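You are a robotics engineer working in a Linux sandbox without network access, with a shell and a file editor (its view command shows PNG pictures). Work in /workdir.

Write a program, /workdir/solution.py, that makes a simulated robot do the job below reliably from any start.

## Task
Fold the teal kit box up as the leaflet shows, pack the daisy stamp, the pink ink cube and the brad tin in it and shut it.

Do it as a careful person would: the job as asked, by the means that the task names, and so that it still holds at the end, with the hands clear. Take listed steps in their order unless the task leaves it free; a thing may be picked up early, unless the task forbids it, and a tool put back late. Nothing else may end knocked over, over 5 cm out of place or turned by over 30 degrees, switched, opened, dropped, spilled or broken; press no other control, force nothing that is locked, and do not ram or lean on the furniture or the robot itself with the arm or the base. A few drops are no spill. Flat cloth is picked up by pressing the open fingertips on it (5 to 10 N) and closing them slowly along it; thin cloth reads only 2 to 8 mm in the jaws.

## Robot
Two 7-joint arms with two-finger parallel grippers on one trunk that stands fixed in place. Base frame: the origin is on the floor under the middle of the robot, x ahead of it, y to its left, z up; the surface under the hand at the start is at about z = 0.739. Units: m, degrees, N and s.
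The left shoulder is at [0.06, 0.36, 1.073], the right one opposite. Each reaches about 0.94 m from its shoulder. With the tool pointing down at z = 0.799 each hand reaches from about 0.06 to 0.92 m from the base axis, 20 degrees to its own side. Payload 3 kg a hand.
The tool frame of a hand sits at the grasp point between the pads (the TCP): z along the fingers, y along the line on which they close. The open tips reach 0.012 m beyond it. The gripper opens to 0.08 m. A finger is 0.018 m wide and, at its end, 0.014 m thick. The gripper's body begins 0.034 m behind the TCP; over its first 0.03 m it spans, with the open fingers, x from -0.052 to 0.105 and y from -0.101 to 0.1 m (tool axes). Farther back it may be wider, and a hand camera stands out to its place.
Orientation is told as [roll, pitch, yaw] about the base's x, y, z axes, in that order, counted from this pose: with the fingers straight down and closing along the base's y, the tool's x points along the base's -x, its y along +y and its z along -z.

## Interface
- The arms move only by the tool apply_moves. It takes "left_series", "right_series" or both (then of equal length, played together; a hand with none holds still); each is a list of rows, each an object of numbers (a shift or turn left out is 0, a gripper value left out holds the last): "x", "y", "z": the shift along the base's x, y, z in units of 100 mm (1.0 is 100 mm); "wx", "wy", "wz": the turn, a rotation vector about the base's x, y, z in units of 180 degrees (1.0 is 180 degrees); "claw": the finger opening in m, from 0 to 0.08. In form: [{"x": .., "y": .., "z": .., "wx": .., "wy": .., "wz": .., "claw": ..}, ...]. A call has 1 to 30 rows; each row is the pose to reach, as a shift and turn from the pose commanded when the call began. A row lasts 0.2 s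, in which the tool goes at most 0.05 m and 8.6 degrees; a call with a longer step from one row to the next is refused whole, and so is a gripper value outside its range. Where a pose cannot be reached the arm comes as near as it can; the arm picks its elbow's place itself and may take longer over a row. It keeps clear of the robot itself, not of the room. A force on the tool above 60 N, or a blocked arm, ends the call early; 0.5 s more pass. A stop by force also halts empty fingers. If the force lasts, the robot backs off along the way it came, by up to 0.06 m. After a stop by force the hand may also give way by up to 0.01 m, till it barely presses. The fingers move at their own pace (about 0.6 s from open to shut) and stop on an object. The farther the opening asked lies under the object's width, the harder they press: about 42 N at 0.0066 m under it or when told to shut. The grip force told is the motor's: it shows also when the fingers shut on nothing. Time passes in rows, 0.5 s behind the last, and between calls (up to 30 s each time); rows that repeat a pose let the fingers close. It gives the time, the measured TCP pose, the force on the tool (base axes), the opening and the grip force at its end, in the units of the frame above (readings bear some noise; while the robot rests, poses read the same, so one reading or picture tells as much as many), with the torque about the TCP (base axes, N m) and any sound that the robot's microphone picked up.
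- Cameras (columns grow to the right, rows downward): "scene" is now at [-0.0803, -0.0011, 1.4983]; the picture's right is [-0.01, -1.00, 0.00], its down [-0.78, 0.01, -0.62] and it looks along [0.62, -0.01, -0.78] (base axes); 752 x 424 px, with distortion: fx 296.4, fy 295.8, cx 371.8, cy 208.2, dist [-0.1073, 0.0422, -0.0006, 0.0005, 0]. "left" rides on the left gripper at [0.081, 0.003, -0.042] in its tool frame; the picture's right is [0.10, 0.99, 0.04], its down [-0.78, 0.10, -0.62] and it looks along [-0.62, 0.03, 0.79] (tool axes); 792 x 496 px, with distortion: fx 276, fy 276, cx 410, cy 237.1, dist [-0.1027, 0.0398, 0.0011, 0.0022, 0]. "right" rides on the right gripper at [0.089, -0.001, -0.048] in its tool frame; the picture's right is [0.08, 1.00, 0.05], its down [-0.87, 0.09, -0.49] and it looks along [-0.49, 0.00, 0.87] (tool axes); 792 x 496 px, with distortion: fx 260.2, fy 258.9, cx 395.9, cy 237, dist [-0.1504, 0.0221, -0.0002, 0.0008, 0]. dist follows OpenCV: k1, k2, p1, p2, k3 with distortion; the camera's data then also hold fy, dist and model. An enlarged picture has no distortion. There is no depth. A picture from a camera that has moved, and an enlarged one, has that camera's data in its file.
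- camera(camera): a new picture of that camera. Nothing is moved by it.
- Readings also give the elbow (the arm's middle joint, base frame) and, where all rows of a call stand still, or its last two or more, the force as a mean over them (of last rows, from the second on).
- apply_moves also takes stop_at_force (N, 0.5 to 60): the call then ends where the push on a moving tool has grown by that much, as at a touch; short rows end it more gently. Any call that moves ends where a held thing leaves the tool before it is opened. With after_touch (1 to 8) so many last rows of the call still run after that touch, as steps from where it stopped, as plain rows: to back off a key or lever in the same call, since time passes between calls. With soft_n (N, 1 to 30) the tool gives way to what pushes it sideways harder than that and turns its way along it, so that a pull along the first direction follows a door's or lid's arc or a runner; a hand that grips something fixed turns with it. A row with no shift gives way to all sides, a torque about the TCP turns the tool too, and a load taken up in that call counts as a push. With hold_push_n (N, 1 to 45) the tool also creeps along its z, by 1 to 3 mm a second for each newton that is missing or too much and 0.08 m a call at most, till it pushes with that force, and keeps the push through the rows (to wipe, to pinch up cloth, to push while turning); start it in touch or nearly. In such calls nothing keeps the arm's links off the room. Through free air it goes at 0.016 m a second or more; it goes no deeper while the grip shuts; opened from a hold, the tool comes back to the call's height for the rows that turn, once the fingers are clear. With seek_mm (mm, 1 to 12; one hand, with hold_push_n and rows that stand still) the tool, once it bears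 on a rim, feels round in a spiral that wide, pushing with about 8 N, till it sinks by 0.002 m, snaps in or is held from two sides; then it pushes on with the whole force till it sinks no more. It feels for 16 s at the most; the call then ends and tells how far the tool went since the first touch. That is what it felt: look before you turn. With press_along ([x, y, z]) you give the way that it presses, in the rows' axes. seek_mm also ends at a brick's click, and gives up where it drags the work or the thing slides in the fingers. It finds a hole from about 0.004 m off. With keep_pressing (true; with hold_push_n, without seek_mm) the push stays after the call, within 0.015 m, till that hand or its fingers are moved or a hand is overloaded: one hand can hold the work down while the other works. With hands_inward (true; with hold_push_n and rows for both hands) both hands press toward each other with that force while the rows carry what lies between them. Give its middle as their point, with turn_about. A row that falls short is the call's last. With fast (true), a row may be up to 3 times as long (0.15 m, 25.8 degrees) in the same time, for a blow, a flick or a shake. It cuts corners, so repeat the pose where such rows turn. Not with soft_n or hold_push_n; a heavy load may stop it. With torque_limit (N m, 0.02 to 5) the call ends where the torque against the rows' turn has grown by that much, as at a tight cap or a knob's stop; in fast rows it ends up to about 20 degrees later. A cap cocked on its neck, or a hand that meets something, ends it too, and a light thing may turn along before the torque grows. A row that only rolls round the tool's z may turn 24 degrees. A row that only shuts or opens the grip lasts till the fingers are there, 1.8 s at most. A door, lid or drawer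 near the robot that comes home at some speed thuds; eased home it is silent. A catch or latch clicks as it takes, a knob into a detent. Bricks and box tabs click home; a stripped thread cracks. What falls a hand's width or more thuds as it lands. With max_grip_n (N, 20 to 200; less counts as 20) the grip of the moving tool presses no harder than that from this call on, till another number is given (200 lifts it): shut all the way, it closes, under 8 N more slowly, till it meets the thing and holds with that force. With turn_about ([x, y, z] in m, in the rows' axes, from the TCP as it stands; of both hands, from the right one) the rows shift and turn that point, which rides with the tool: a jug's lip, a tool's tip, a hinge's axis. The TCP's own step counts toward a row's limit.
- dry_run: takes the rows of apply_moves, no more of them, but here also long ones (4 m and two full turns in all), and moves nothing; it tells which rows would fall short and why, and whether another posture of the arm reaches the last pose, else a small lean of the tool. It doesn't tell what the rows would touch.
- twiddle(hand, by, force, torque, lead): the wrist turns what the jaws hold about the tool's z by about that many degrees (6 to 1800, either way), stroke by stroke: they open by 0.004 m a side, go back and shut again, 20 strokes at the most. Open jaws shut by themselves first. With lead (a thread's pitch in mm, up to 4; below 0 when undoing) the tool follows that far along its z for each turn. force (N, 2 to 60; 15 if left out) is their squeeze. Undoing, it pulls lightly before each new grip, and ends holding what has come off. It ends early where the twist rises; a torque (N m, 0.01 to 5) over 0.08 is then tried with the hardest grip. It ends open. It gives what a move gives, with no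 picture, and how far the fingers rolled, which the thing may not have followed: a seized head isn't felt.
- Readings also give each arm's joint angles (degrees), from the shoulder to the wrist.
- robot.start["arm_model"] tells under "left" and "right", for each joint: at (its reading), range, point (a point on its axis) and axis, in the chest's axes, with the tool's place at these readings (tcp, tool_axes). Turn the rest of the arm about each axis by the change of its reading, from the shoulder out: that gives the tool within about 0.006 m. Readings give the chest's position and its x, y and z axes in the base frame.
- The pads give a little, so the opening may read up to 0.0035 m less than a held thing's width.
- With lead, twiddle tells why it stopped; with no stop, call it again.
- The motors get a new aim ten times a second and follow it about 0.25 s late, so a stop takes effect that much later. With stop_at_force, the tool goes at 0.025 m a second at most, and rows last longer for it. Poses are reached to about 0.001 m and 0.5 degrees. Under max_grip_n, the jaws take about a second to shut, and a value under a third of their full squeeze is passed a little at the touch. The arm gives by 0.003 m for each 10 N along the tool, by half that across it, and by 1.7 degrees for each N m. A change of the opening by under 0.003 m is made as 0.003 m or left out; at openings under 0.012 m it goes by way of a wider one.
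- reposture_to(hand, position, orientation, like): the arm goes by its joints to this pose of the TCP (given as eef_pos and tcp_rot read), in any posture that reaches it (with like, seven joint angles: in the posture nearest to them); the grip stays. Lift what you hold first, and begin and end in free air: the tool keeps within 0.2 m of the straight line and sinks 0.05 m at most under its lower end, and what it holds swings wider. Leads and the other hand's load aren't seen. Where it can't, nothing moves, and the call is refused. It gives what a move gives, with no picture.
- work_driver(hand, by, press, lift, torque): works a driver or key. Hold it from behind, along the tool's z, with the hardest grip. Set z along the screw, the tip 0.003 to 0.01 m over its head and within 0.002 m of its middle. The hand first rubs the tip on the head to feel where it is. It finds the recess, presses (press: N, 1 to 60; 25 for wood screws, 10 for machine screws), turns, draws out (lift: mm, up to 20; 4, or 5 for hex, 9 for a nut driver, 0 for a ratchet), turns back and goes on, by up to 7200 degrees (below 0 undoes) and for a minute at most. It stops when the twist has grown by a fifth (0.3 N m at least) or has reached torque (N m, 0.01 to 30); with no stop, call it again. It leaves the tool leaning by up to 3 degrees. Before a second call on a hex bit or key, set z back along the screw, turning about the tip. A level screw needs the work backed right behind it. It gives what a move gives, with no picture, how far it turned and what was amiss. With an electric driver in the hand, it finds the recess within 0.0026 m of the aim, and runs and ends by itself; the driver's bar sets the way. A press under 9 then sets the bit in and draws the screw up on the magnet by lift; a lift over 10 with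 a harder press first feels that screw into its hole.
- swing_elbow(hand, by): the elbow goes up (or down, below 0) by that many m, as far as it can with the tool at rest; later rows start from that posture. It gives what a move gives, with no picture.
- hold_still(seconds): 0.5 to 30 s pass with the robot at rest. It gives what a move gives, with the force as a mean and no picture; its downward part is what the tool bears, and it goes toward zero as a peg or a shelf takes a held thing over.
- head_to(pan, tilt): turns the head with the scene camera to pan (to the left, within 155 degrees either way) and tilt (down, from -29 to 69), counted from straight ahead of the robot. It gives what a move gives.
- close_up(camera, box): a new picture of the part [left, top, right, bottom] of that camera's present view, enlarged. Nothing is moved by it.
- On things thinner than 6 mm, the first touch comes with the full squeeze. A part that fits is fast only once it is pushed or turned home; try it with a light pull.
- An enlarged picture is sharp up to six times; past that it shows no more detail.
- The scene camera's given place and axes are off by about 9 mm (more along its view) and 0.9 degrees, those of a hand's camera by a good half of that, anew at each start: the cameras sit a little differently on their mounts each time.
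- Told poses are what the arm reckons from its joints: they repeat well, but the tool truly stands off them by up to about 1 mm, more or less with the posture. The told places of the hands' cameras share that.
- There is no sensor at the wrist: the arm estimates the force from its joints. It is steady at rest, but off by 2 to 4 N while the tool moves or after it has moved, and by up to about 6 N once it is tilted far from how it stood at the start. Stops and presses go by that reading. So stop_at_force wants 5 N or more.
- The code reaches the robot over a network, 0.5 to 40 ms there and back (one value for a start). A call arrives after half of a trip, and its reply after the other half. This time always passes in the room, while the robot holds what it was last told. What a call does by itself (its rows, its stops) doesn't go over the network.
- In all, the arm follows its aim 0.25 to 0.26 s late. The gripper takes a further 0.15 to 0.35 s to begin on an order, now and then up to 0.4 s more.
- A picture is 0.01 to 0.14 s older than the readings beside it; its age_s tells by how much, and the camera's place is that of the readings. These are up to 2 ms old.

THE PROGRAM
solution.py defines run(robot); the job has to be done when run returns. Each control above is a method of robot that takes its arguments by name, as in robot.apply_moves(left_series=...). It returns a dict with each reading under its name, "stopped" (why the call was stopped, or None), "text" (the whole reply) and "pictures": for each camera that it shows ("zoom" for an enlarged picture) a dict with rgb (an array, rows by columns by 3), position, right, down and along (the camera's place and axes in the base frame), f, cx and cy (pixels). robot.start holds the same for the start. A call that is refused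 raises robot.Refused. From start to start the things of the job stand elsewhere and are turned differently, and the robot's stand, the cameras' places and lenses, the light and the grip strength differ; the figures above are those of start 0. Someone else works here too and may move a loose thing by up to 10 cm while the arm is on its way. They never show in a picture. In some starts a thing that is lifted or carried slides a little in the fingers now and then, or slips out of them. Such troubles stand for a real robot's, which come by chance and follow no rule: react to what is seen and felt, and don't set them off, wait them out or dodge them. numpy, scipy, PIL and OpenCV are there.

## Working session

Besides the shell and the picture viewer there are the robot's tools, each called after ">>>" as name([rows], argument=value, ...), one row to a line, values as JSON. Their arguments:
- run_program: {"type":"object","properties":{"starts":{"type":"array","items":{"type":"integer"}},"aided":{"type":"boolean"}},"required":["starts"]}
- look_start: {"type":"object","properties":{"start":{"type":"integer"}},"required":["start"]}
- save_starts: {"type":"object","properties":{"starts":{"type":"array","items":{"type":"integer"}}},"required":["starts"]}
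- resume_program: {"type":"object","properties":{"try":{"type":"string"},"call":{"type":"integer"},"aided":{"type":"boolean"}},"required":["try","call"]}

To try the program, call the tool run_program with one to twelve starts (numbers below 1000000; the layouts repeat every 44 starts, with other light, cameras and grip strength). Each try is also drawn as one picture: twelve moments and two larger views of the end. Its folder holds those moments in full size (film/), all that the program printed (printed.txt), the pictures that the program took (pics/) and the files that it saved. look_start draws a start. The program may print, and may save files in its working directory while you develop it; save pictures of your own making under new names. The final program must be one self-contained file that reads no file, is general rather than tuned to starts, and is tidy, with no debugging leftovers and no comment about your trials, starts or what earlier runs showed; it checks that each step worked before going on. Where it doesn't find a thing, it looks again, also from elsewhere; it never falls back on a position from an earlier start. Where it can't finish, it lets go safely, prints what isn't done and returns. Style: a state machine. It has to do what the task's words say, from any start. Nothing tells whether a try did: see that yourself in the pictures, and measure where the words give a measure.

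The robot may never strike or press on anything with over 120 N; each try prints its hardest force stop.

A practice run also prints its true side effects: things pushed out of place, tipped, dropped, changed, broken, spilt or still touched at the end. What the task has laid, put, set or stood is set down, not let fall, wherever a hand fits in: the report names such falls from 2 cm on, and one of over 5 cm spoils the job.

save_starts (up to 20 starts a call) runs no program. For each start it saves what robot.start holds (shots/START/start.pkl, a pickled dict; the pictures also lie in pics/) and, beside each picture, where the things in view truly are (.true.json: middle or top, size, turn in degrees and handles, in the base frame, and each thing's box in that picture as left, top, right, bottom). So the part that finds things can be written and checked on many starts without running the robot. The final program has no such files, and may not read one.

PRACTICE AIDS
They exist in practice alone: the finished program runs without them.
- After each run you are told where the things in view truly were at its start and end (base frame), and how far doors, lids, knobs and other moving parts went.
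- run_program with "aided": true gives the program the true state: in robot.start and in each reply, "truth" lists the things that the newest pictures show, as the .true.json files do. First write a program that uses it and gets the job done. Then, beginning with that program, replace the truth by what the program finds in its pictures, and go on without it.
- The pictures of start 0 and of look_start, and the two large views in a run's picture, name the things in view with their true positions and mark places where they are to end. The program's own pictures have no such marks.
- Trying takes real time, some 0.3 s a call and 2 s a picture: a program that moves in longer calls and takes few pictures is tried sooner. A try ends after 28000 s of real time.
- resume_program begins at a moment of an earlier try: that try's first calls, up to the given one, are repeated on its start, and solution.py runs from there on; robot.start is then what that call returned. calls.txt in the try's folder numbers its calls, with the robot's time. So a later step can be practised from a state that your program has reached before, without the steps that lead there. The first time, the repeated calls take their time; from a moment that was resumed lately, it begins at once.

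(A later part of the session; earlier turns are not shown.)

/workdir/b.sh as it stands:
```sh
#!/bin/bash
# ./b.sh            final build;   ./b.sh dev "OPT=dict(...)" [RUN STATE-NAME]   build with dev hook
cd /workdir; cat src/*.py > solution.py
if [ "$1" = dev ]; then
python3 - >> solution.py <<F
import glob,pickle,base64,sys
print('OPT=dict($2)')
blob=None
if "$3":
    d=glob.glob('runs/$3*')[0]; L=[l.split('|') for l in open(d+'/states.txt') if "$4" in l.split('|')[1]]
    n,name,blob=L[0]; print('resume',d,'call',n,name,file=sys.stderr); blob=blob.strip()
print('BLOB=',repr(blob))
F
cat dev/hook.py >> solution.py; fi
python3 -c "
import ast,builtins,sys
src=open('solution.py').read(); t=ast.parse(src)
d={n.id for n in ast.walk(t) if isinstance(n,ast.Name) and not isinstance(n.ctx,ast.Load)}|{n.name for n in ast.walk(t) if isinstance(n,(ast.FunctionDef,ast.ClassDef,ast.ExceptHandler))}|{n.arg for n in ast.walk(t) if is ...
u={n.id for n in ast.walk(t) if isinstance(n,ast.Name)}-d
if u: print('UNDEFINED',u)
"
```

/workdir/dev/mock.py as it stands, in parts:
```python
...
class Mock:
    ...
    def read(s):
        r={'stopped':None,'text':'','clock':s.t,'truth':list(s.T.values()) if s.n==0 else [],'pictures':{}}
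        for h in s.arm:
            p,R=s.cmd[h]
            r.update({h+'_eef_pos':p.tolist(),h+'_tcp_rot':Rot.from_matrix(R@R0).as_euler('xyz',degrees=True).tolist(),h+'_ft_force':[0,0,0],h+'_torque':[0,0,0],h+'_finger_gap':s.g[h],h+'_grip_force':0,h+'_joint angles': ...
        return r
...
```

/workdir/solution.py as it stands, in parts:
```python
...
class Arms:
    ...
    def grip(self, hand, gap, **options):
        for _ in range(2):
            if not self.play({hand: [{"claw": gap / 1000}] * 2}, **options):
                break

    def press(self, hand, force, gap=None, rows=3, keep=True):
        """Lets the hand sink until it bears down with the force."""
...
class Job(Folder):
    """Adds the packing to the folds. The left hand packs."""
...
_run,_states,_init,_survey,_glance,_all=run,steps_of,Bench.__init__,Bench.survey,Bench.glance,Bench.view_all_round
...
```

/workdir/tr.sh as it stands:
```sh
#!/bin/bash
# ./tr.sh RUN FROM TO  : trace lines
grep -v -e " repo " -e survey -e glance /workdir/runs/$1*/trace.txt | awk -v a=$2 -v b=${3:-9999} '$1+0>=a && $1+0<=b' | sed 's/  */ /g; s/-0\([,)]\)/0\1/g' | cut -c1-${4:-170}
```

```bash
cd /workdir && for r in 050_start0 050_start19 050_start12 050_start33 050_start5 050_start7; do echo $r; grep -n "" runs/$r*/trace.txt | sed -n '/== lock the front/,$p' | grep -E "catch_:|lock_f:126[0-9]" | head -9 | cut -d: -f2- | sed 's/  */ /g; s/-0\([,)]\)/0\1/g' | cut -c1-130; done
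```

```text
050_start0
248 catch_:1135 L(-52.0,-215.9,16.8)F(1,0,1)g34 | box(-1,1,0) 
249 catch_:1136 L(-52.4,-210.8,12.7)F(1,1,0)g34 | 
250 catch_:1138 L(-53.8,-206.3,12.9)F(-2,-11,3)g33 | 
251 catch_:1143 L(-54.2,-205.5,13.0)F(-2,-13,3)g32 | box(-1,2,0) 
252 lock_f:1260 L(-52.1,-177.9,71.4)F(0,-2,-2)g34 | WT=6 IW=-2 box(-1,3,0) 
253 lock_f:1261 L(-52.1,-219.1,20.4)F(1,0,2)g34 | 
254 lock_f:1266 R(-0.1,73.2,87.6)F(-1,2,1)g80 | box(0,2,0) 
255 lock_f:1266 R(-0.1,74.6,66.4)F(0,1,1)g80 | 
256 lock_f:1266 P R(-1.4,74.1,62.3)F(2,2,18)g78 | RS=84 box(-1,2,0) t1 
050_start19
249 catch_:1135 L(-51.8,-215.7,16.8)F(0,-1,0)g34 | 
250 catch_:1136 L(-51.9,-211.1,13.3)F(-1,-1,0)g34 | 
251 catch_:1138 L(-53.9,-207.5,12.9)F(-1,-14,3)g32 | box(-2,0,0) 
252 catch_:1143 L(-53.9,-207.5,12.9)F(-1,-14,3)g32 | 
253 lock_f:1260 L(-51.8,-178.8,72.4)F(0,0,-1)g34 | WT=7 IW=-2 box(-2,1,0) 
254 lock_f:1261 L(-52.1,-218.5,19.7)F(1,-1,0)g34 | 
255 lock_f:1266 R(0.2,74.4,85.5)F(-2,1,0)g80 | 
256 lock_f:1266 R(-0.2,73.5,66.6)F(-2,-1,1)g80 | 
257 lock_f:1266 P R(-1.4,73.4,62.1)F(0,-1,19)g78 | RS=84 LBE=86 box(-1,1,0) 
050_start12
228 catch_:1135 L(-52.3,-215.8,17.1)F(1,-1,-1)g34 | box(0,0,-1) 
229 catch_:1136 L(-52.1,-210.8,13.6)F(-1,0,0)g34 | 
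230 catch_:1138 L(-53.5,-205.0,12.4)F(-1,-11,4)g33 | box(0,2,-1) 
231 catch_:1143 L(-53.8,-204.4,12.4)F(-1,-13,4)g33 | box(0,3,-1) 
232 lock_f:1260 L(-51.9,-177.4,71.7)F(1,-1,-2)g34 | WT=6 IW=-2 box(-1,3,-1) 
233 lock_f:1261 L(-52.3,-218.8,20.0)F(0,-1,0)g34 | 
234 lock_f:1266 R(0.2,73.7,83.9)F(3,-1,-2)g80 | box(0,3,-1) 
235 lock_f:1266 R(-0.0,73.2,66.2)F(1,-1,-2)g80 | 
236 lock_f:1266 P R(-1.2,75.2,61.6)F(3,-1,19)g78 | RS=82 RBE=84 LBE=86 box(0,3,-1) t1 
050_start33
330 catch_:1135 L(-52.1,-215.6,15.8)F(-1,-2,1)g34 | 
331 catch_:1136 L(-51.9,-210.8,12.3)F(-1,-1,2)g34 | 
332 catch_:1138 L(-53.6,-205.6,11.7)F(-1,-15,4)g32 | box(-1,1,0) 
333 catch_:1143 L(-53.6,-205.6,11.7)F(-1,-15,3)g32 | 
334 lock_f:1260 L(-53.0,-180.0,71.8)F(-2,-5,2)g33 | FW=19 WT=24 IW=14 box(-1,2,0) 
335 lock_f:1261 L(-51.8,-218.5,19.5)F(-1,0,1)g34 | FW=5 WT=9 IW=1 
336 lock_f:1266 R(0.2,74.8,88.4)F(0,1,1)g80 | box(0,2,0) 
337 lock_f:1266 R(-0.5,73.1,66.1)F(-1,1,1)g80 | 
338 lock_f:1266 P R(-1.2,72.7,61.9)F(2,1,19)g78 | RS=83 box(-1,2,0) 
050_start5
292 catch_:1135 L(-51.8,-215.8,16.5)F(-1,-2,-1)g34 | box(-1,0,0) 
293 catch_:1136 L(-52.3,-211.2,12.9)F(-1,-1,-1)g34 | 
294 catch_:1138 L(-53.4,-206.0,12.8)F(-1,-10,1)g33 | box(-2,1,-1) 
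295 catch_:1143 L(-54.3,-205.0,12.4)F(-1,-11,1)g32 | box(-3,2,-1) 
296 lock_f:1260 L(-52.6,-177.5,70.3)F(-1,-1,-1)g34 | WT=7 IW=-2 
297 lock_f:1261 L(-52.4,-219.1,19.6)F(-1,0,0)g34 | 
298 lock_f:1266 R(0.3,73.9,85.7)F(0,2,1)g80 | box(-2,2,-1) 
299 lock_f:1266 R(-0.7,72.4,66.2)F(-1,2,0)g80 | 
300 lock_f:1266 P R(-1.7,73.5,61.5)F(-2,2,18)g78 | RS=83 RBE=85 LBE=85 box(-2,2,0) t1 
050_start7
238 catch_:1135 L(-51.8,-216.2,15.9)F(-1,1,0)g34 | 
239 catch_:1136 L(-52.3,-211.5,13.3)F(-2,0,1)g34 | 
240 catch_:1138 L(-53.0,-207.0,13.1)F(-1,-13,2)g32 | 
241 catch_:1143 L(-53.0,-207.0,13.1)F(-2,-13,2)g32 | 
242 lock_f:1260 L(-53.2,-180.0,72.4)F(-3,-3,0)g33 | FW=16 WT=28 IW=15 box(-2,2,0) 
243 lock_f:1261 L(-52.4,-218.9,19.4)F(0,1,1)g34 | FW=2 WT=11 IW=1 
244 lock_f:1266 R(-0.6,74.4,86.4)F(-1,-1,1)g80 | box(-1,1,0) 
245 lock_f:1266 R(0.5,73.7,67.9)F(1,0,1)g80 | 
246 lock_f:1266 P R(-1.0,73.0,62.0)F(2,-1,18)g78 | RS=85 LBE=86 box(0,0,0) 
```

```bash
cd /workdir && diff <(sed -n '/def catch_edge/,/def crease/p;/def lock_front/,/def tilt_tray/p' bak/src049/h_job.py) <(sed -n '/def catch_edge/,/def crease/p;/def lock_front/,/def tilt_tray/p' src/h_job.py); ls runs | tail -32 | tr '\n' ' '
```

```text
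2c2,5
<         """Sets the back of a finger firmly against a flat edge; beside gives its pose by distance and height."""
---
>         """Sets the back of a finger firmly against a flat edge; beside gives its pose by distance and height.
> 
>         Returns how much deeper than usual the finger had to go for that.
>         """
4,5c7,11
<         self.go(hand, [beside(5, 0.3), beside(-7, 0.3)], step=1.3)
<         if length(self.arms.force(hand)[:2]) < 5:
---
>         self.go(hand, [beside(5, 0.3), beside(2, 0.3)], step=1.3)
>         height = 0.3 - np.clip(self.local(self.arms.pose(hand))[0][2] - beside(2, 0.5)[0][2], 0, 1)
>         self.go(hand, beside(-7, height), step=1.3)
>         push = length(self.arms.force(hand)[:2])
>         if push < 5:
6a13,15
>         deeper = np.clip((13.5 - push) / 1.5, 0, 3)
>         self.go(hand, beside(-7 - deeper, height), step=1.3)
>         return deeper
11a21,23
>         if self.locked:
>             self.locked, self.box["inner"] = False, 0
>             self.survey("front", "top")
24,30c36,40
<         places = self.way_to(FRONT_SITE)
<         if len(places) > 1:
<             grasp = compose((np.array([86.5, 0, HALF_CARD]), ry(90 - self.box["right side"])), (34 * UP, tool(90)))
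<             self.pinch(grasp, [self.moved(grasp, places[-1])])
<             self.steer({"right": grasp}, places)
<             self.unpinch(grasp)
<             self.survey()
---
>         def rolling(front, top, off=HALF_CARD):
>             lean = np.clip((front + top - 140) / 3, 0, 15)
>             return finger(on_inner_wall(front, top, max(42 - 0.15 * front, 36.5), off), max(lean, 3), lean)
> 
>         self.drag_to(FRONT_SITE)
33,41c43,56
<         ground = self.feel("left", finger((0, -186, 0)))
<         self.go("left", finger((0, -186, 75)))
<         self.hold("right", (0, 135, 3), tool(90, 12), 80)
<         self.glance("left")
<         self.catch_edge("left", lambda off, height: finger((0, -178 - off, ground + height)))
<         self.go("left", [lifting(min(front, 30), 42) for front in (0.6, 1.4, *np.arange(2.5, 43, 2.5))])
<         self.go("left", [lifting(22, 45), lifting(15, 50), lifting(12, 56), finger((0, -188, 25)), finger((0, -188, 8))])
<         self.rise("right")
<         self.hold("right", (0, 72, RIM - 1), tool(90, 10), 80, 20)
---
>         start, rolled = self.box["front"], self.box["top"] + 12
>         if start < 25:
>             ground = self.feel("left", finger((0, -186, 0)))
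>             self.go("left", finger((0, -186, 75)))
>             self.hold("right", (0, 135, 3), tool(90, 12), 80)
>             self.glance("left")
>             deeper = self.catch_edge("left", lambda off, height: finger((0, -178 - off, ground + height)))
>             self.go("left", [lifting(min(front, 30), 42 - deeper) for front in (0.6, 1.4, *np.arange(2.5, 43, 2.5))])
>             self.go("left", [lifting(22, 45), lifting(15, 50), lifting(12, 56), *(finger((0, -188, z)) for z in (25, 8))])
>             path = [finger((0, -176, 8)), *(rolling(a, max(min(25, 2 * a), 5 + a / 2)) for a in np.linspace(4, 90, 20))]
>         else:
>             path = [rolling(start, rolled, 40), rolling(start, rolled, 15),
>                     *(rolling(a, max(rolled, 5 + a / 2)) for a in np.linspace(start, 90, 12))]
>         self.hold("right", (0, 77, RIM - 1), tool(90, 10), 80, 20, near=start < 25)
43,46c58,59
<         self.go("left", [finger((0, -176, 8)),
<                          *(finger(on_inner_wall(a, min(25, 2 * a), 42 - 0.15 * a), 3) for a in range(4, 41, 4))])
<         self.go("left", [finger(on_inner_wall(a, 5 + a / 2, 36), 3) for a in range(45, 91, 5)])
<         self.go("left", [finger(on_inner_wall(90, a, 37), (a - 50) / 3, (a - 50) / 3) for a in range(55, 96, 5)])
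---
>         self.go("left", path)
>         self.go("left", [rolling(90, max(a, rolled * (start >= 25))) for a in range(55, 96, 5)])
55a69,70
>             if self.arms.gap("left") < 6:
>                 raise Setback("the front wall did not come up with the finger")
64,65c79
<         self.box.update({"front": 90, "top": 89, "inner": 91, "left side": 89, "right side": 89,
<                          "left front ear": 90, "right front ear": 90})
---
>         self.box.update({"front": 90, "left side": 89, "right side": 89, **HIDDEN_BY_LOCK})
042_start7 043_start0 043_start17 043_start24 044_start0 044_start24 046_start108 046_start119 046_start36 046_start55 046_start6 046_start89 046_start98 047_start22 047_start24 047_start32 047_start37 047_start55 047_start98 048_start37 049_start0 049_start14 049_start21 049_start32 049_start33 049_start37 050_start0 050_start12 050_start19 050_start33 050_start5 050_start7 
```

```bash
cd /workdir && for r in runs/04[479]* runs/048* runs/050*; do python3 - $r <<'E'
import sys,re
r=sys.argv[1]
try: L=open(r+'/trace.txt').read().split('\n')
except: sys.exit()
st=''
for i,l in enumerate(L):
    if l.startswith('=='): st=l
    if 'front' in st and ' catch_' in l and ' catch_' not in L[i+1]:
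        j=i
        while ' feel' not in L[j] and ' P L' not in L[j] and j>0: j-=1
        f=lambda s: re.sub(r' +',' ',' '.join(s.split()[2:])).replace('-0,','0,').replace('-0)','0)')
        print(r[5:], f(L[j])[:40].split('|')[0], '||', f(l), '||', f(L[i+1]))
E
done
```

```text
044_start0 P L(-52.4,-216.7,12.0)F(0,-2,7)g34  || L(-52.9,-206.7,12.2)F(0,-14,3)g33 | box(-1,0,0) || L(-52.7,-179.7,71.6)F(-3,-6,2)g34 | FW=17 WT=27 IW=14 box(-1,2,0)
044_start24 P L(-52.2,-216.5,11.6)F(-2,-3,8)g34  || L(-52.5,-207.3,11.9)F(-1,-14,2)g32 | || L(-53.1,-180.2,71.2)F(-3,-5,0)g33 | FW=18 WT=25 IW=14 box(-1,2,0)
047_start22 P L(-52.0,-217.4,12.0)F(0,-2,7)g34  || L(-53.3,-206.3,12.2)F(0,-13,4)g32 | box(-2,0,0) || L(-53.7,-181.3,71.8)F(-2,-5,1)g33 | FW=21 WT=19 IW=14 box(-3,3,0)
047_start24 P L(-51.7,-216.7,11.6)F(0,-2,9)g34  || L(-53.0,-207.2,11.9)F(-1,-14,2)g31 | box(-1,0,0) || L(-53.2,-180.1,72.0)F(-3,-5,-1)g33 | FW=19 WT=25 IW=14 box(-1,1,0)
047_start55 P L(-52.4,-216.9,11.9)F(1,-1,6)g33  || L(-53.4,-207.8,12.1)F(1,-18,3)g31 | box(-2,-1,0) || L(-54.4,-180.6,72.3)F(-2,-7,1)g33 | FW=15 WT=31 IW=15 box(-2,0,0) t1
047_start98 P L(-52.2,-216.1,12.2)F(2,0,8)g34  || L(-53.4,-206.9,12.4)F(0,-14,3)g32 | box(-2,0,0) || L(-53.8,-180.4,72.0)F(-2,-4,-1)g33 | FW=18 WT=24 IW=14 box(-3,2,0)
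049_start0 P L(-52.0,-217.1,12.2)F(0,0,7)g34  || L(-52.9,-206.9,13.3)F(0,-10,2)g33 | box(-1,1,0) || L(-52.3,-178.7,72.8)F(0,-1,0)g34 | WT=5 IW=-2 box(-1,2,0)
049_start0 P L(-51.9,-217.0,11.9)F(3,-4,9)g34  || L(-53.1,-207.0,12.4)F(-2,-14,1)g33 | box(0,0,0) || L(-53.5,-181.0,71.4)F(-2,-5,0)g34 | FW=18 WT=25 IW=13 box(0,1,0) t1
049_start0 P L(-52.1,-216.9,12.3)F(2,-2,8)g34  || L(-52.0,-205.6,12.1)F(-1,-9,2)g33 | box(1,0,0) || L(-52.2,-180.5,72.0)F(0,-5,0)g33 | FW=18 WT=23 IW=10 BW=4 box(1,0,0) t4
049_start0 P L(-52.1,-216.6,11.9)F(1,-4,9)g33  || L(-53.9,-206.7,13.1)F(-1,-14,3)g32 | FW=0 WT=14 IW=5 box(0,1,0) || L(-52.9,-180.2,71.8)F(-2,-6,0)g33 | FW=18 WT=22 IW=10 BW=5 box(0,1,0) t5
049_start14 P L(-51.7,-216.7,12.1)F(1,-2,10)g34  || L(-52.9,-208.0,12.2)F(-2,-13,3)g32 | box(-2,-2,0) || L(-53.0,-180.5,71.4)F(-3,-6,-2)g33 | FW=16 WT=29 IW=15 box(-2,0,0)
049_start14 P L(-51.9,-217.2,12.1)F(-2,-1,7)g34  || L(-53.0,-206.7,12.9)F(-2,-11,4)g32 | FW=0 WT=13 IW=3 box(0,-1,0) || L(-53.0,-180.2,71.9)F(-2,-2,1)g34 | FW=16 WT=27 IW=11 BW=5 box(-1,-1,0) t5
049_start21 P L(-52.3,-216.8,12.0)F(3,-5,9)g33  || L(-53.3,-206.1,11.9)F(0,-10,1)g33 | box(0,0,0) || L(-53.2,-181.3,72.2)F(-2,-6,2)g33 | FW=21 WT=20 IW=14 box(-1,1,0)
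049_start32 P L(-52.3,-217.1,12.5)F(2,-4,9)g34  || L(-53.5,-206.2,12.6)F(0,-14,5)g31 | box(-2,1,0) || L(-53.7,-179.8,72.2)F(-1,-7,0)g33 | FW=18 WT=24 IW=14 box(-2,2,0)
049_start33 P L(-52.1,-217.4,11.6)F(-1,-1,9)g34  || L(-53.8,-206.6,11.9)F(-2,-14,1)g32 | box(0,1,0) || L(-53.2,-180.0,71.6)F(-5,-6,0)g34 | FW=19 WT=24 IW=15 box(-1,2,0)
049_start37 P L(-51.5,-216.6,11.9)F(2,-1,10)g34  || L(-54.4,-207.2,12.3)F(-1,-12,2)g32 | box(-2,-1,0) || L(-53.5,-180.8,71.7)F(-1,-4,1)g33 | FW=17 WT=26 IW=14 box(-2,0,0)
050_start0 P L(-52.4,-216.5,12.1)F(2,-1,9)g34  || L(-54.2,-205.5,13.0)F(-2,-13,3)g32 | box(-1,2,0) || L(-52.1,-177.9,71.4)F(0,-2,-2)g34 | WT=6 IW=-2 box(-1,3,0)
050_start0 P L(-52.3,-216.6,12.1)F(1,-1,6)g34  || L(-53.9,-205.8,13.0)F(-2,-13,2)g32 | || L(-53.3,-180.0,72.3)F(-2,-5,-1)g33 | FW=16 WT=28 IW=13 BW=2 box(0,2,0) t2
050_start12 P L(-52.5,-215.7,12.2)F(-1,1,7)g34  || L(-53.8,-204.4,12.4)F(-1,-13,4)g33 | box(0,3,-1) || L(-51.9,-177.4,71.7)F(1,-1,-2)g34 | WT=6 IW=-2 box(-1,3,-1)
050_start19 P L(-51.2,-216.9,12.5)F(2,-2,8)g35  || L(-53.9,-207.5,12.9)F(-1,-14,3)g32 | || L(-51.8,-178.8,72.4)F(0,0,-1)g34 | WT=7 IW=-2 box(-2,1,0)
050_start19 P L(-51.8,-217.0,12.6)F(2,0,6)g35  || L(-53.4,-205.7,12.9)F(-2,-12,2)g32 | box(-2,0,0) || L(-53.4,-179.4,71.3)F(0,-3,0)g34 | FW=15 WT=31 IW=13 BW=2 box(-2,0,0) t1
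050_start33 P L(-51.7,-217.0,12.0)F(-2,0,6)g34  || L(-53.6,-205.6,11.7)F(-1,-15,3)g32 | || L(-53.0,-180.0,71.8)F(-2,-5,2)g33 | FW=19 WT=24 IW=14 box(-1,2,0)
050_start5 P L(-52.4,-216.3,12.3)F(1,-4,9)g33  || L(-54.3,-205.0,12.4)F(-1,-11,1)g32 | box(-3,2,-1) || L(-52.6,-177.5,70.3)F(-1,-1,-1)g34 | WT=7 IW=-2
050_start5 P L(-51.8,-217.0,12.4)F(1,-4,8)g33  || L(-54.1,-203.3,13.0)F(-2,-10,1)g33 | box(-2,1,-1) || L(-53.2,-178.5,69.9)F(-2,-4,0)g33 | FW=12 WT=33 IW=10 BW=4 box(-2,1,-1) t4
050_start7 P L(-52.3,-216.7,12.6)F(0,-1,9)g34  || L(-53.0,-207.0,13.1)F(-2,-13,2)g32 | || L(-53.2,-180.0,72.4)F(-3,-3,0)g33 | FW=16 WT=28 IW=15 box(-2,2,0)
```

```bash
cd /workdir && ./tr.sh 050_start19 296 323 140; echo; ./tr.sh 050_start33 336 352 140
```

```text
296 lock_f:1260 L(-53.4,-179.4,71.3)F(0,-3,0)g34 | FW=15 WT=31 IW=13 BW=2 box(-2,0,0) t1 
297 lock_f:1261 L(-52.2,-218.6,20.8)F(0,0,0)g34 | FW=2 WT=13 IW=1 BW=0 box(-2,0,0) 
298 lock_f:1266 R(-0.1,73.4,86.1)F(-1,1,1)g80 | 
299 lock_f:1266 R(0.2,73.3,67.0)F(0,1,3)g80 | 
300 lock_f:1266 P R(-1.5,73.5,62.0)F(1,1,17)g78 | RS=84 LBE=84 
301 lock_f:1267 P R(-2.6,74.0,57.3)F(6,3,28)g68 | RS=92 LS=85 box(-2,0,0) t1 
302 lock_f:1268 L(-52.1,-74.0,91.7)F(0,-4,2)g34 | RFE=90 LFE=92 RBE=82 FW=91 WT=36 IW=11 box(-2,0,0) 
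303 lock_f:1269 L(-51.4,-63.7,60.9)F(1,-2,8)g34 | LFE=96 WT=70 IW=26 
304 lock_f:1270 L(-50.8,-60.4,32.5)F(0,1,4)g34 | LS=87 LFE=92 WT=68 IW=74 
305 lock_f:1271 R(-1.9,129.9,212.6)F(0,-1,-1)g72 | RS=88 LFE=90 RBE=80 LBE=82 FW=88 WT=70 
306 lock_f:1272 L(-50.7,-57.3,30.0)F(1,-1,1)g34 | WT=72 IW=76 box(-5,1,0) 
307 lock_f:1273 L(-50.3,-61.0,30.1)F(1,1,1)g26 | IW=84 box(-4,1,0) 
308 lock_f:1274 L(-50.9,-60.9,23.5)F(-1,0,5)g26 | WT=74 box(-4,0,0) 
309 lock_f:1277 L(-50.9,-65.9,22.2)F(1,1,1)g9 | FW=90 WT=70 IW=110 box(-4,3,0) 
310 lock_f:1278 L(-50.8,-65.7,22.2)F(1,1,0)g9 | 
311 lock_f:1282 P L(-51.3,-65.3,22.4)F(5,-4,24)g9 | box(-4,4,0) 
312 lock_f:1283 L(-51.2,-65.0,22.7)F(0,1,1)g24 | WT=63 IW=99 box(-4,-2,0) 
313 lock_f:1277 L(-51.6,-66.9,20.3)F(2,-4,20)g17 | WT=72 IW=101 LID=-2 box(-3,0,-1) t6 
314 lock_f:1278 L(-51.7,-66.8,20.3)F(2,-3,21)g17 | 
315 lock_f:1283 L(-51.7,-67.0,21.1)F(0,1,1)g25 | WT=64 IW=98 LID=0 box(-5,-4,1) 
316 lock_f:1277 L(-51.8,-67.4,20.7)F(0,1,0)g9 | WT=71 IW=109 box(-4,1,0) 
317 lock_f:1278 L(-51.8,-67.4,20.7)F(0,0,0)g9 | 
318 lock_f:1282 P L(-52.5,-66.5,20.7)F(3,-5,21)g9 | box(-5,2,0) 
319 lock_f:1283 L(-52.5,-66.3,21.2)F(-1,1,2)g22 | WT=65 IW=100 box(-4,-3,0) 
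320 lock_f:1277 L(-53.0,-66.3,20.4)F(-5,-2,18)g16 | WT=73 BW=-2 box(-3,0,-1) t2 
321 lock_f:1278 L(-52.8,-66.4,20.4)F(-4,-2,17)g16 | 
322 lock_f:1283 L(-52.7,-66.2,21.1)F(0,1,2)g25 | WT=65 IW=97 BW=0 box(-4,-4,0) 
323 L(-52.8,-66.5,60.8)F(0,0,-1)g24 | WT=63 box(-4,-7,0) t7 

336 lock_f:1266 R(0.2,74.8,88.4)F(0,1,1)g80 | box(0,2,0) 
337 lock_f:1266 R(-0.5,73.1,66.1)F(-1,1,1)g80 | 
338 lock_f:1266 P R(-1.2,72.7,61.9)F(2,1,19)g78 | RS=83 box(-1,2,0) 
339 lock_f:1267 P R(-1.6,72.5,57.2)F(3,1,27)g70 | RS=88 LS=86 
340 lock_f:1268 L(-52.2,-73.9,91.6)F(-1,-6,3)g33 | RFE=90 LFE=90 FW=91 WT=32 IW=12 box(-1,2,0) t1 
341 lock_f:1269 L(-51.1,-62.6,60.1)F(-4,1,8)g34 | LS=88 LFE=93 WT=81 box(-1,2,0) 
342 lock_f:1270 L(-50.6,-59.8,32.9)F(0,0,8)g34 | RS=90 LS=90 WT=94 IW=48 
343 lock_f:1271 R(-9.8,127.9,214.6)F(1,2,2)g72 | LFE=91 RBE=86 LBE=85 WT=97 IW=43 box(-1,1,0) 
344 lock_f:1272 L(-50.1,-56.6,30.4)F(-2,-2,5)g34 | IW=45 box(-3,0,0) 
345 lock_f:1273 L(-50.4,-60.5,29.9)F(-2,0,1)g26 | IW=55 
346 lock_f:1274 L(-50.9,-60.8,24.5)F(-3,-1,9)g25 | IW=59 
347 lock_f:1277 L(-50.5,-65.6,23.9)F(-1,3,4)g9 | RS=88 LS=88 WT=72 IW=108 box(-3,3,0) 
348 lock_f:1278 L(-50.4,-65.6,23.9)F(-1,3,5)g9 | 
349 lock_f:1282 P L(-50.4,-65.4,23.8)F(3,-3,22)g9 | 
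350 lock_f:1283 L(-50.7,-65.7,23.9)F(-1,0,1)g24 | WT=70 box(-3,2,0) 
351 lock_f:1277 L(-50.0,-65.3,19.4)F(-1,-2,15)g9 | WT=72 box(-4,4,0) 
352 lock_f:1278 L(-50.0,-65.2,19.3)F(-2,0,11)g9 | 
```

```bash
cd /workdir && cat > dev/t16.py <<'E'
import sys,re,glob
for r in sorted(sum((glob.glob('/workdir/runs/'+a) for a in sys.argv[1:]),[])):
    try: L=open(r+'/trace.txt').read().split('\n')
    except: continue
    st='';A={};on=False;out=[]
    for i,l in enumerate(L):
        if l.startswith('=='): st=l; on=False
        A.update({k:int(v) for k,v in re.findall(r'([A-Z]+)=(-?\d+)\b(?!/)',l)})
        if 'lock the front' not in st: continue
        m=re.search(r'lock_f:\d+ +(P )?L\(([-\d.]+),([-\d.]+),([-\d.]+)\)F\(.*,([-\d]+)\)g(\d+)',l)
        if not m: continue
        y,z,fz,g=float(m[3]),float(m[4]),int(m[5]),int(m[6])
        if -70<y<-50 and 55<z<66 and not on: on=True; out.append(f"\n{r[14:]} {l.split()[0]} S{A['LS']}/{A['RS']} FE{A['LFE']}/{A['RFE']}")
        if on and (g<24 or g>30 or 'click' in l) and z<66:
            s=f"{'P' if m[1] else ''}g{g}:{A['WT']}/{A['IW']}"+('*'*l.count('click'))
            if s!=out[-1]: out.append(s)
    print(*out,end='')
E
python3 dev/t16.py '044*' '047*' '049*' '050*'
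```

```text
044_start0 236 S88/89 FE96/90 g34:79/14 g32:90/51 g34:96/47 g9:72/108 Pg9:72/108 g9:82/98** g9:82/98 Pg9:82/98
044_start24 255 S88/91 FE90/90 g34:83/12 g35:98/40 g34:98/44 g9:72/108 Pg9:74/108 g9:84/96** g9:84/96 Pg9:84/96
047_start22 274 S89/90 FE90/90 g34:80/10 g34:98/42 g35:98/44 g9:73/108 Pg9:73/108 g9:82/99** g9:82/99 Pg9:82/99
047_start24 255 S88/91 FE90/90 g34:83/12 g34:98/40 g34:98/44 g9:73/107 Pg9:73/107 g9:83/98** g9:83/98 Pg9:83/98
047_start55 310 S88/91 FE91/89 g34:79/15 g34:94/42 g34:97/44 g21:89/73 g20:86/78 g15:74/96 g14:74/98 g10:70/108 Pg9:74/108 g9:84/96** g9:84/96 Pg9:84/96
047_start98 256 S88/89 FE96/92 g34:80/11 g34:90/48 g35:96/46 g9:73/107 Pg9:73/107 g9:84/97** g9:84/97 Pg9:84/97
049_start0 258 S85/89 FE86/85 g34:5/-2 g3:5/-2 Pg3:5/-2 g3:5/-2 Pg3:5/-2 g3:5/-2 Pg3:5/-2 g3:5/-2 Pg3:5/-2 
049_start0 315 S80/81 FE84/85 g34:10/1 g3:10/1 Pg3:10/1 g3:10/1 Pg3:10/1 g3:10/1 Pg3:10/1 g3:10/1 Pg3:10/1 
049_start0 373 S76/81 FE88/85 g34:10/1 g36:10/1 
049_start0 412 S92/86 FE92/97 g33:68/27 g34:71/72 g34:76/70 g9:71/109 Pg9:71/109 g9:71/109 Pg9:71/109 g9:83/98** g9:83/98 Pg9:83/98
049_start14 264 S89/91 FE90/90 g34:81/12 g35:98/37 g34:98/48 g9:73/108 Pg9:73/108 g9:79/103 g9:79/101 Pg9:79/101**
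049_start21 291 S88/89 FE93/90 g34:80/13 g34:96/43 g34:96/46 g9:72/108 Pg9:72/108 g9:72/108 Pg9:72/108 g9:82/98** g9:82/98 Pg9:82/98
049_start32 237 S87/91 FE96/90 g34:80/12 g34:95/46 g34:97/45 g9:73/108 Pg9:75/106 g9:83/98** g9:83/98 Pg9:83/98
049_start33 292 S87/89 FE96/90 g34:78/13 g34:98/42 g34:98/44 g16:75/94 g9:72/108 Pg9:72/108 g9:79/101 Pg9:79/101**
049_start37 265 S87/90 FE93/90 g34:81/12 g34:98/41 g34:98/44 g9:73/107 Pg9:73/107 g9:82/98** g9:82/98 Pg9:82/98
050_start0 259 S86/89 FE86/85 g34:6/-2 g3:6/-2 
050_start0 302 S88/90 FE92/90 g34:81/11 g34:95/43 g34:97/45 g9:72/108 Pg9:72/108 g9:70/110 Pg9:73/108 g9:84/96** g9:84/96 Pg9:84/96
050_start19 260 S86/91 FE88/85 g34:7/-2 g3:7/-2 
050_start19 303 S85/92 FE96/90 g34:70/26 g34:68/74 g34:72/76 g9:70/110 Pg9:70/110 g17:72/101 g9:71/109 Pg9:71/109 g22:65/100 g16:73/100 
050_start19 372 S92/90 FE123/88 g35:47/64 g36:44/64 g36:37/68 
050_start19 457 S92/89 FE123/89 g35:42/68 g36:42/68 g36:36/70 
050_start19 635 S92/92 FE89/124 g35:43/67 g34:39/69
050_start33 341 S88/88 FE93/90 g34:81/12 g34:94/48 g34:97/45 g9:72/108 Pg9:72/108 g9:72/108 Pg9:72/108 g9:84/97** g9:84/97 Pg9:84/97
050_start5 303 S85/90 FE86/86 g34:12/-2 
050_start5 343 S86/91 FE94/90 g34:72/20 g34:92/46 g34:97/46 g9:72/108 Pg9:72/108 g9:73/108 Pg9:73/106 g9:82/98** g9:82/98 Pg9:82/98
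050_start7 332 S89/89 FE90/90 g34:84/11 g34:97/47 g34:97/45 g9:73/107 Pg9:73/107 g9:83/98** g9:83/98 Pg9:83/98
```

```bash
cd /workdir && ./tr.sh 050_start12 615 660 150; echo; ./tr.sh 050_start7 1 | grep shut: | cut -c1-150
```

```text
616 shut:1330 L(0.2,-72.5,142.3)F(-1,-2,0)g40 | 
617 shut:1330 L(-0.0,-73.2,67.0)F(-2,-3,-1)g40 | 
618 shut:1330 P L(-0.1,-72.0,65.8)F(-3,-2,17)g40 | WT=90 IW=90 
620 shut:1331 R(0.3,309.8,133.6)F(2,-1,0)g80 | 
621 shut:1332 R(-0.0,274.9,73.8)F(1,-1,0)g80 | FL=66 
622 shut:1333 R(0.5,68.9,91.7)F(3,-3,1)g80 | RBE=90 LBE=90 BW=90 LID=36 
623 shut:1334 R(0.0,49.4,71.7)F(3,-2,0)g80 | WT=92 LID=59 FL=54 
624 R(0.4,64.5,116.6)F(4,-1,-3)g80 | BW=84 LID=40 
625 L(-0.4,-93.8,100.5)F(-2,-2,-1)g40 | BW=82 box(1,-8,0) 
626 L(-0.2,-148.2,215.3)F(-1,-3,-2)g40 R(0.4,119.5,215.4)F(5,-2,-3)g80 | LBE=88 BW=46 LID=26 box(1,-21,0) 
636 shut:1330 L(-0.2,-73.1,142.4)F(-2,-4,-1)g40 | BW=34 
637 shut:1330 L(0.4,-72.8,67.4)F(-2,-3,-1)g40 | 
638 shut:1330 P L(0.0,-71.9,64.6)F(0,-2,18)g40 | box(1,-3,0) 
640 shut:1331 R(0.4,286.7,162.5)F(4,0,0)g80 | 
641 shut:1332 R(0.5,252.5,102.6)F(2,-1,-1)g80 | WT=94 
642 shut:1333 R(0.1,68.3,90.9)F(2,-2,2)g80 | RBE=89 BW=84 LID=46 
643 shut:1334 R(0.3,49.2,71.4)F(3,-2,0)g80 | LBE=90 BW=90 LID=59 
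644 shut:1335 L(0.4,-72.3,71.1)F(-2,-2,-1)g40 | 
645 shut:1336 L(-0.7,-129.5,98.0)F(-1,-3,-2)g40 | 
646 shut:1337 L(-1.0,-67.0,87.1)F(-4,-7,-6)g40 | LID=54 FL=105 box(0,-3,0) 
647 shut:1338 L(-0.8,-70.9,68.7)F(-5,-5,-6)g40 R(-1.3,47.9,70.6)F(5,5,12)g80 | LID=62 box(0,-4,0) 
648 shut:1340 R(-2.1,46.1,72.3)F(11,11,32)g80 | LID=64 box(-1,-5,0) 
649 shut:1341 L(-1.2,-112.7,78.7)F(-3,-10,-3)g40 | BW=86 LID=79 FL=21 box(-1,-6,0) 
650 shut:1342 R(-1.5,40.9,50.0)F(2,-1,6)g80 | BW=89 LID=90 FL=-44 
651 shut:1343 hold L(-0.5,-109.7,79.8)F(-3,-5,-2)g40 R(-1.4,41.1,49.8)F(2,-1,6)g80 | 
652 shut:1344 R(0.1,55.9,129.6)F(2,-1,0)g80 | BW=74 LID=58 FL=-6 box(0,-9,0) 

579 shut:1330 L(-0.3,-72.7,142.2)F(1,-1,1)g40 | 
580 shut:1330 L(0.0,-71.8,67.0)F(1,-2,5)g40 | 
581 shut:1330 P L(0.2,-71.8,65.7)F(2,-1,17)g40 | WT=86 IW=93 box(1,-2,0) 
583 shut:1331 R(0.6,308.8,135.0)F(0,0,0)g80 | 
584 shut:1332 R(-0.0,274.5,74.8)F(0,-1,1)g80 | FL=68 
585 shut:1333 R(0.6,68.3,90.9)F(0,-1,4)g80 | LBE=90 BW=90 LID=36 
586 shut:1334 R(0.1,48.9,71.3)F(1,0,4)g80 | LID=59 FL=54 
587 shut:1335 L(0.3,-72.8,72.8)F(0,1,-1)g40 | box(1,-3,0) 
588 shut:1336 L(-0.4,-129.3,98.1)F(1,-1,0)g40 | 
589 shut:1337 L(0.1,-66.0,88.4)F(0,-5,1)g40 | BW=87 LID=64 FL=106 box(0,0,0) 
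590 shut:1338 L(-0.4,-69.9,70.4)F(0,-3,2)g40 R(-0.1,47.5,66.0)F(0,2,4)g80 | LID=72 
591 shut:1340 R(-0.5,44.4,60.0)F(2,5,7)g80 | RBE=89 LID=83 FL=93 box(0,1,0) 
592 shut:1341 L(0.1,-108.3,80.8)F(-1,0,1)g40 | box(0,-2,0) 
593 shut:1342 R(-0.4,40.5,48.5)F(-1,-1,2)g80 | LID=93 FL=87 
594 shut:1343 hold L(0.1,-108.4,80.8)F(-1,0,1)g40 R(-0.4,40.5,48.4)F(0,-1,2)g80 | 
595 shut:1344 R(0.2,55.5,129.5)F(1,0,1)g80 | 
```

```bash
cd /workdir && cat > dev/t17.py <<'E'
import sys,re,glob
for r in sorted(sum((glob.glob('/workdir/runs/'+a) for a in sys.argv[1:]),[])):
    try: L=open(r+'/trace.txt').read().split('\n')
    except: continue
    A={};out=[];by=0
    for i,l in enumerate(L):
        A.update({k:int(v) for k,v in re.findall(r'([A-Z]+)=(-?\d+)\b(?!/)',l)})
        m=re.search(r'box\(([-\d]+),([-\d]+)',l)
        if m: by=int(m[2])
        if l.startswith('== shut'): out.append('\n'+r[14:]); k=0
        if ' shut:' in l and ' repo' not in l:
            k+=1
            if k in (3,7,9,10,11,12,14): out.append(f"[{by} {A['BW']}/{A['LID']}/{A['FL']}]")
    print(*out,end='')
E
python3 dev/t17.py '044*' '047*' '049*' '050*'; echo; grep -n "^64[5-7] " runs/050_start12*/calls.txt | cut -c1-200; ls runs/050_start12*/film | head -20
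```

```text
044_start0 [-2 39/0/54] [-2 90/59/54] [-3 90/59/54] [0 87/65/104] [-1 87/72/106] [1 87/83/92] [-2 87/95/85]
645:645 1185.0 s apply_moves
646:646 1189.4 s apply_moves
647:647 1190.5 s apply_moves
00_0s.png
01_48s.png
02_91s.png
03_150s.png
04_251s.png
05_354s.png
06_539s.png
07_705s.png
08_872s.png
09_1083s.png
10_1267s.png
11_1433s.pngTraceback (most recent call last):
  File "/workdir/dev/t17.py", line 13, in <module>
    if k in (3,7,9,10,11,12,14): out.append(f"[{by} {A['BW']}/{A['LID']}/{A['FL']}]")
                                                               ~^^^^^^^
KeyError: 'LID'
```

```bash
cd /workdir && sed -i "s/A={};out=\[\];by=0/A={'LID':0};out=[];by=0/" dev/t17.py && python3 dev/t17.py '044*' '047*' '049*' '050*'; echo; grep -h -B1 "== shut" runs/049*/log.txt runs/050*/log.txt | grep survey;  grep -h -B1 "== pack the daisy" runs/049*/log.txt runs/050*/log.txt | grep survey
```

```text
044_start0 [-2 39/0/54] [-2 90/59/54] [-3 90/59/54] [0 87/65/104] [-1 87/72/106] [1 87/83/92] [-2 87/95/85]
049_start14 [-1 38/0/55] [-2 90/59/55] [-2 90/59/55] [0 87/65/100] [0 87/70/104] [0 87/82/92] [-1 87/93/87]
049_start21 [-2 38/0/56] [-2 90/59/56] [-3 90/59/56] [0 87/64/104] [0 87/70/106] [1 87/82/92] [-2 87/93/87]
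049_start32 [-3 38/0/55] [-3 90/58/56] [-3 90/58/56] [1 90/62/103] [1 90/70/105] [1 86/83/92] [-1 86/93/86]
049_start37 [-1 38/0/54] [-1 90/60/54] [-2 90/60/54] [1 88/63/104] [1 90/69/106] [2 86/82/92] [-1 88/93/86]
050_start0 [-2 38/0/53] [-2 90/59/53] [-3 90/59/53] [0 87/64/104] [0 87/71/106] [1 87/82/92] [-2 87/93/87]
050_start12 [-1 38/0/54] [-2 90/59/54] 
050_start12 [-3 34/18/47] [-3 90/59/47] [-3 90/59/47] [-3 90/54/105] [-4 90/62/105] [-5 90/64/105] [-6 89/90/-44]
050_start33 [-2 38/0/55] [-2 90/59/55] [-2 90/59/55] [1 88/63/103] [1 88/69/105] [2 86/82/92] [-1 88/93/86]
050_start7 [-2 38/0/54] [-2 90/59/54] [-3 90/59/54] [0 87/64/106] [0 87/72/106] [1 87/83/93] [-2 87/93/87]
#503 survey (471,-92,-180) err(1.2,-0.7,0.1) WT=89/81 IW=91/98
#533 survey (476,-122,-180) err(0.9,-0.8,-0.3) WT=89/82
#519 survey (550,-62,-180) err(-0.0,-1.2,0.1) WT=89/83
#503 survey (475,-78,-180) err(0.4,-0.7,0.3) WT=89/82 IW=91/97
#619 survey (474,-32,-180) err(0.4,-2.1,0.1)
#614 survey (476,-137,-180) err(0.4,-0.7,0.1)
#634 survey (476,-118,-180) err(0.8,-1.9,0.2) BW=36/46 LID=16/18 FL=48/47
#605 survey (475,-152,-180) err(-0.2,-1.4,0.1)
#577 survey (475,-16,-180) err(0.7,-1.2,-0.0) WT=89/83
#421 survey (471,-91,-180) err(1.0,-1.3,0.0) WT=89/81 IW=91/98 BW=38/38
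#452 survey (476,-122,-180) err(0.6,-1.8,-0.4) WT=89/82 BW=38/38
#414 survey (549,-62,-180) err(-0.8,-1.7,-0.0) WT=89/83 BW=37/38
#437 survey (549,-62,-180) err(-0.7,-1.7,-0.0) WT=89/83
#422 survey (475,-77,-180) err(0.1,-1.4,0.3) WT=89/82 IW=91/97 BW=38/38
#536 survey (474,-31,-180) err(0.2,-1.4,0.0) BW=40/38 LID=-0/-0
#533 survey (476,-137,-180) err(0.2,-1.7,0.0) BW=40/38 LID=-2/-0
#524 survey (474,-152,-180) err(0.1,-1.9,0.0) BW=39/38 LID=-0/-0
#552 survey (475,-77,-180) err(0.2,-1.7,0.1) WT=89/82 BW=39/38 LID=-0/-0
#495 survey (475,-16,-180) err(0.7,-1.0,-0.0) WT=89/83 BW=39/38 LID=-0/-0
```

```bash
cd /workdir && awk '{n=substr($1,2)+0} n>=320 && n<=505' runs/050_start19*/log.txt | cut -c1-140; ./tr.sh 050_start19 323 376 130 | grep -E "=|lock_f" 
```

```text
#322 SETBACK the tabs did not click into their slots ['lock_front:1287']
#342 survey (492,-5,-78) err(-0.3,-0.4,0.3) RBE=80/80 LBE=87/82 FW=49/50 WT=114/41 IW=0/64
#342 615s == lock the front wall
#362 survey (521,-46,-175) err(0.6,0.3,0.2) WT=114/41 IW=0/64
#374 SETBACK stopped in row 21 (left hand): the force on the tool passed its limit at 64 N (the readings are from after the stop); the comma
#385 survey (523,-45,-176) err(0.8,1.5,0.8) RBE=78/78 LBE=81/81 FW=52/52 WT=102/37 IW=0/64
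#385 690s == turn the right ears in
#390 glance  err(1.1,3.1,1.4)
#404 survey (462,-104,-85) err(1.3,1.5,0.1) WT=102/37 IW=0/64
#428 survey (462,-104,-85) err(0.7,1.9,0.1) RS=79/80 RFE=92/85 RBE=83/87 WT=102/37 IW=0/64
#428 768s == lock the front wall
#433 glance  err(1.4,3.2,1.1)
#447 survey (476,-123,-180) err(1.1,1.6,0.4) RFE=92/85 WT=102/37 IW=0/64
#459 SETBACK stopped in row 17 (left hand): the force on the tool passed its limit at 61 N (the readings are from after the stop); the comma
#470 survey (478,-124,-181) err(1.2,1.7,0.7) RFE=92/85 RBE=85/86 LBE=80/81 FW=52/52 WT=97/37 IW=0/64
#470 844s == lock the front wall
#500 SETBACK the tabs did not click into their slots ['lock_front:1287']
323 L(-52.8,-66.5,60.8)F(0,0,-1)g24 | WT=63 box(-4,-7,0) t7 
324 L(-51.6,-122.6,204.1)F(1,1,-1)g25 | FW=88 box(-20,-85,-3) t33 
345 lock_f:1250 R(102.5,0.7,94.8)F(0,-1,0)g40 | 
346 lock_f:1250 hold R(102.4,0.6,94.7)F(0,-1,0)g40 | 
348 lock_f:1250 R(92.1,0.1,35.0)F(2,0,1)g40 | box(2,1,1) t1 
349 lock_f:1250 R(92.1,0.1,35.1)F(1,-1,0)g3 | box(0,2,0) t1 
350 lock_f:1250 R(81.9,-219.8,35.3)F(-1,1,0)g3 | box(45,-135,-65) 
351 lock_f:1250 R(37.5,-71.5,35.5)F(-1,1,1)g3 | box(49,20,-96) 
352 lock_f:1250 R(92.7,0.9,35.5)F(-1,-1,1)g40 | box(0,1,0) 
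353 lock_f:1250 R(102.7,0.4,93.9)F(0,0,-1)g40 | 
364 lock_f:1251 L(-51.5,-217.0,86.5)F(-1,0,0)g34 | 
365 lock_f:1252 hold L(-51.7,-217.1,86.7)F(-1,0,0)g34 | 
368 lock_f:1266 R(0.6,73.7,141.8)F(1,0,2)g80 | 
369 lock_f:1266 R(0.0,73.6,66.8)F(-1,1,0)g80 | 
370 lock_f:1266 P R(-1.3,74.7,62.4)F(1,2,20)g78 | RS=84 box(0,-1,0) t1 
371 lock_f:1267 P R(-1.6,74.0,57.9)F(3,2,29)g68 | RS=90 LS=86 RFE=88 box(0,-2,0) 
372 lock_f:1268 L(-51.3,-68.7,57.5)F(13,-11,45)g35 | LS=92 LFE=123 RBE=78 LBE=80 FW=81 WT=47 box(-1,-2,0) 
373 lock_f:1269 L(-51.4,-66.1,57.2)F(11,-6,43)g36 | LFE=125 FW=84 WT=44 
374 lock_f:1270 L(-54.3,-60.8,57.3)F(-2,-2,4)g36 | RS=86 RFE=91 FW=90 WT=37 IW=68 box(-3,-1,0) stopped in row 21 (left hand): the 
375 L(-58.7,-67.5,102.9)F(2,2,-2)g37 | LS=89 RFE=86 LFE=87 RBE=81 LBE=83 FW=52 IW=64 BW=3 box(-3,-1,0) t3 
376 R(-2.0,79.3,105.1)F(-1,-2,0)g72 | RS=81 LS=80 RBE=78 LBE=81 BW=0 box(-3,-1,0) 
```

```bash
cd /workdir && ./tr.sh 050_start19 478 500 130 | cut -d' ' -f1,3-; ./tr.sh 049_start14 268 282 130 | cut -d' ' -f1,3-; grep -E "^(30[6-9]|31[0-5]) " runs/050_start19/calls.txt
```

```text
478 P R(-0.6,73.3,62.1)F(2,2,20)g78 | RS=84 
479 P R(-0.7,73.5,57.6)F(3,1,27)g68 | RS=90 LS=87 
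480 L(-50.0,-65.4,48.9)F(-1,-2,2)g34 | RFE=89 LFE=89 FW=84 WT=49 IW=78 box(0,-1,1) 
481 L(-50.0,-65.4,48.9)F(-2,-2,1)g34 | 
482 L(-50.7,-62.4,32.7)F(0,-1,4)g34 | LBE=79 FW=90 WT=56 IW=86 
483 R(-1.0,128.4,215.2)F(-2,-1,1)g72 | RS=87 FW=88 IW=88 box(1,1,0) 
484 L(-49.6,-56.7,30.3)F(-1,-1,-1)g34 | IW=91 box(0,1,0) 
485 L(-49.9,-61.3,30.5)F(-1,0,0)g25 | WT=59 IW=98 box(-1,1,0) 
486 L(-50.5,-60.7,23.2)F(0,-2,4)g25 | WT=61 IW=100 
487 L(-50.1,-66.4,22.3)F(1,1,0)g9 | FW=90 WT=67 IW=113 box(-1,3,0) 
488 L(-50.0,-66.3,22.3)F(1,1,1)g9 | box(0,3,0) 
489 P L(-50.5,-65.5,22.1)F(3,-2,19)g9 | box(-1,4,0) 
490 L(-50.4,-65.4,22.3)F(1,1,1)g25 | WT=62 IW=100 box(-1,-3,1) 
491 L(-51.3,-67.2,20.5)F(0,-4,18)g17 | WT=72 IW=102 BW=-2 LID=-2 box(-1,-1,0) t7 
492 L(-51.3,-67.1,20.5)F(0,-5,20)g17 | box(-1,0,0) t7 
493 L(-51.7,-66.8,21.2)F(1,1,3)g24 | WT=64 IW=99 BW=0 LID=0 box(-1,-4,1) 
494 L(-51.7,-67.3,20.8)F(1,1,3)g9 | WT=69 IW=112 box(-1,2,0) 
495 L(-51.9,-67.4,20.7)F(0,1,2)g9 | 
496 P L(-52.0,-67.1,20.7)F(6,-6,22)g9 | 
497 L(-51.8,-67.0,21.2)F(1,1,2)g25 | WT=63 IW=99 box(-2,-4,1) 
498 L(-52.4,-66.9,20.4)F(-1,-6,18)g17 | WT=72 box(0,-1,0) t6 
499 L(-52.4,-66.8,20.2)F(-1,-6,18)g17 | IW=101 
500 L(-52.3,-66.6,21.0)F(1,0,3)g25 | WT=64 IW=99 box(-1,-3,1) 
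268 L(-50.3,-61.2,31.0)F(1,-1,1)g25 | IW=56 box(-3,-1,0) stopped in row 1 (left hand): the held thing left the tool; t
269 L(-50.3,-61.1,31.0)F(1,-1,4)g25 | 
270 L(-50.5,-60.3,25.6)F(0,-2,10)g25 | IW=59 box(-4,1,0) 
271 L(-50.1,-64.6,24.8)F(0,0,9)g9 | RS=88 WT=73 IW=108 box(-3,3,-1) t1 
272 L(-50.1,-64.5,24.8)F(-1,0,10)g9 | box(-3,3,-1) 
273 P L(-50.2,-64.4,24.7)F(2,-3,22)g9 | 
274 L(-50.2,-64.4,24.7)F(1,0,-1)g24 | WT=76 IW=103 
275 L(-50.2,-64.9,19.8)F(2,2,15)g9 | WT=79 
276 L(-50.2,-65.0,19.8)F(2,3,14)g9 | IW=101 box(-3,3,0) 
277 P L(-50.3,-64.9,19.6)F(2,1,20)g9 | box(-4,4,0) ['heard: click, click']
278 L(-50.2,-65.0,19.5)F(0,1,-1)g24 | IW=99 box(-3,3,0) 
306 562.3 s apply_moves
307 563.6 s apply_moves
308 565.2 s apply_moves
309 567.7 s apply_moves
310 568.6 s apply_moves
311 570.7 s apply_moves
312 573.3 s apply_moves
313 574.7 s apply_moves
314 575.6 s apply_moves
315 577.7 s apply_moves
```

```bash
cd /workdir && cat > x.sh <<'E'
#!/bin/bash
# ./x.sh RUN "state" IDX < body : experiment build; body has job, a
cd /workdir; ./b.sh dev "cheat=0" "$1" "$2" 2>/dev/null
python3 - "$1" "$2" "$3" >> solution.py <<'F'
import sys,glob
d=glob.glob('runs/'+sys.argv[1]+'*')[0]; L=[l.split('|') for l in open(d+'/states.txt') if sys.argv[2] in l.split('|')[1]]
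print('BLOB=',repr(L[int(sys.argv[3])][2].strip()))
F
echo "def _run(robot):
    job=Job(robot); a=job.arms" >> solution.py; sed 's/^/    /' >> solution.py
E
chmod +x x.sh; ./x.sh 050_start19 "lock the front" 1 <<'E'
a.grip('left',0,max_grip_n=20)
a.press('left',44,rows=10,keep=False)
a.press('left',44,rows=10,keep=False)
a.grip('left',24)
E
tail -8 solution.py | cut -c1-100
```

```text
if OPT.get('extra'): exec(OPT['extra'])
BLOB= 'gASVjQ0AAAAAAAB9lCiMBm1vdW50c5R9lCiMBXNjZW5llIwWbnVtcHkuX2NvcmUubXVsdGlhcnJheZSMDF9yZWNvbnN0c
def _run(robot):
    job=Job(robot); a=job.arms
    a.grip('left',0,max_grip_n=20)
    a.press('left',44,rows=10,keep=False)
    a.press('left',44,rows=10,keep=False)
    a.grip('left',24)
```

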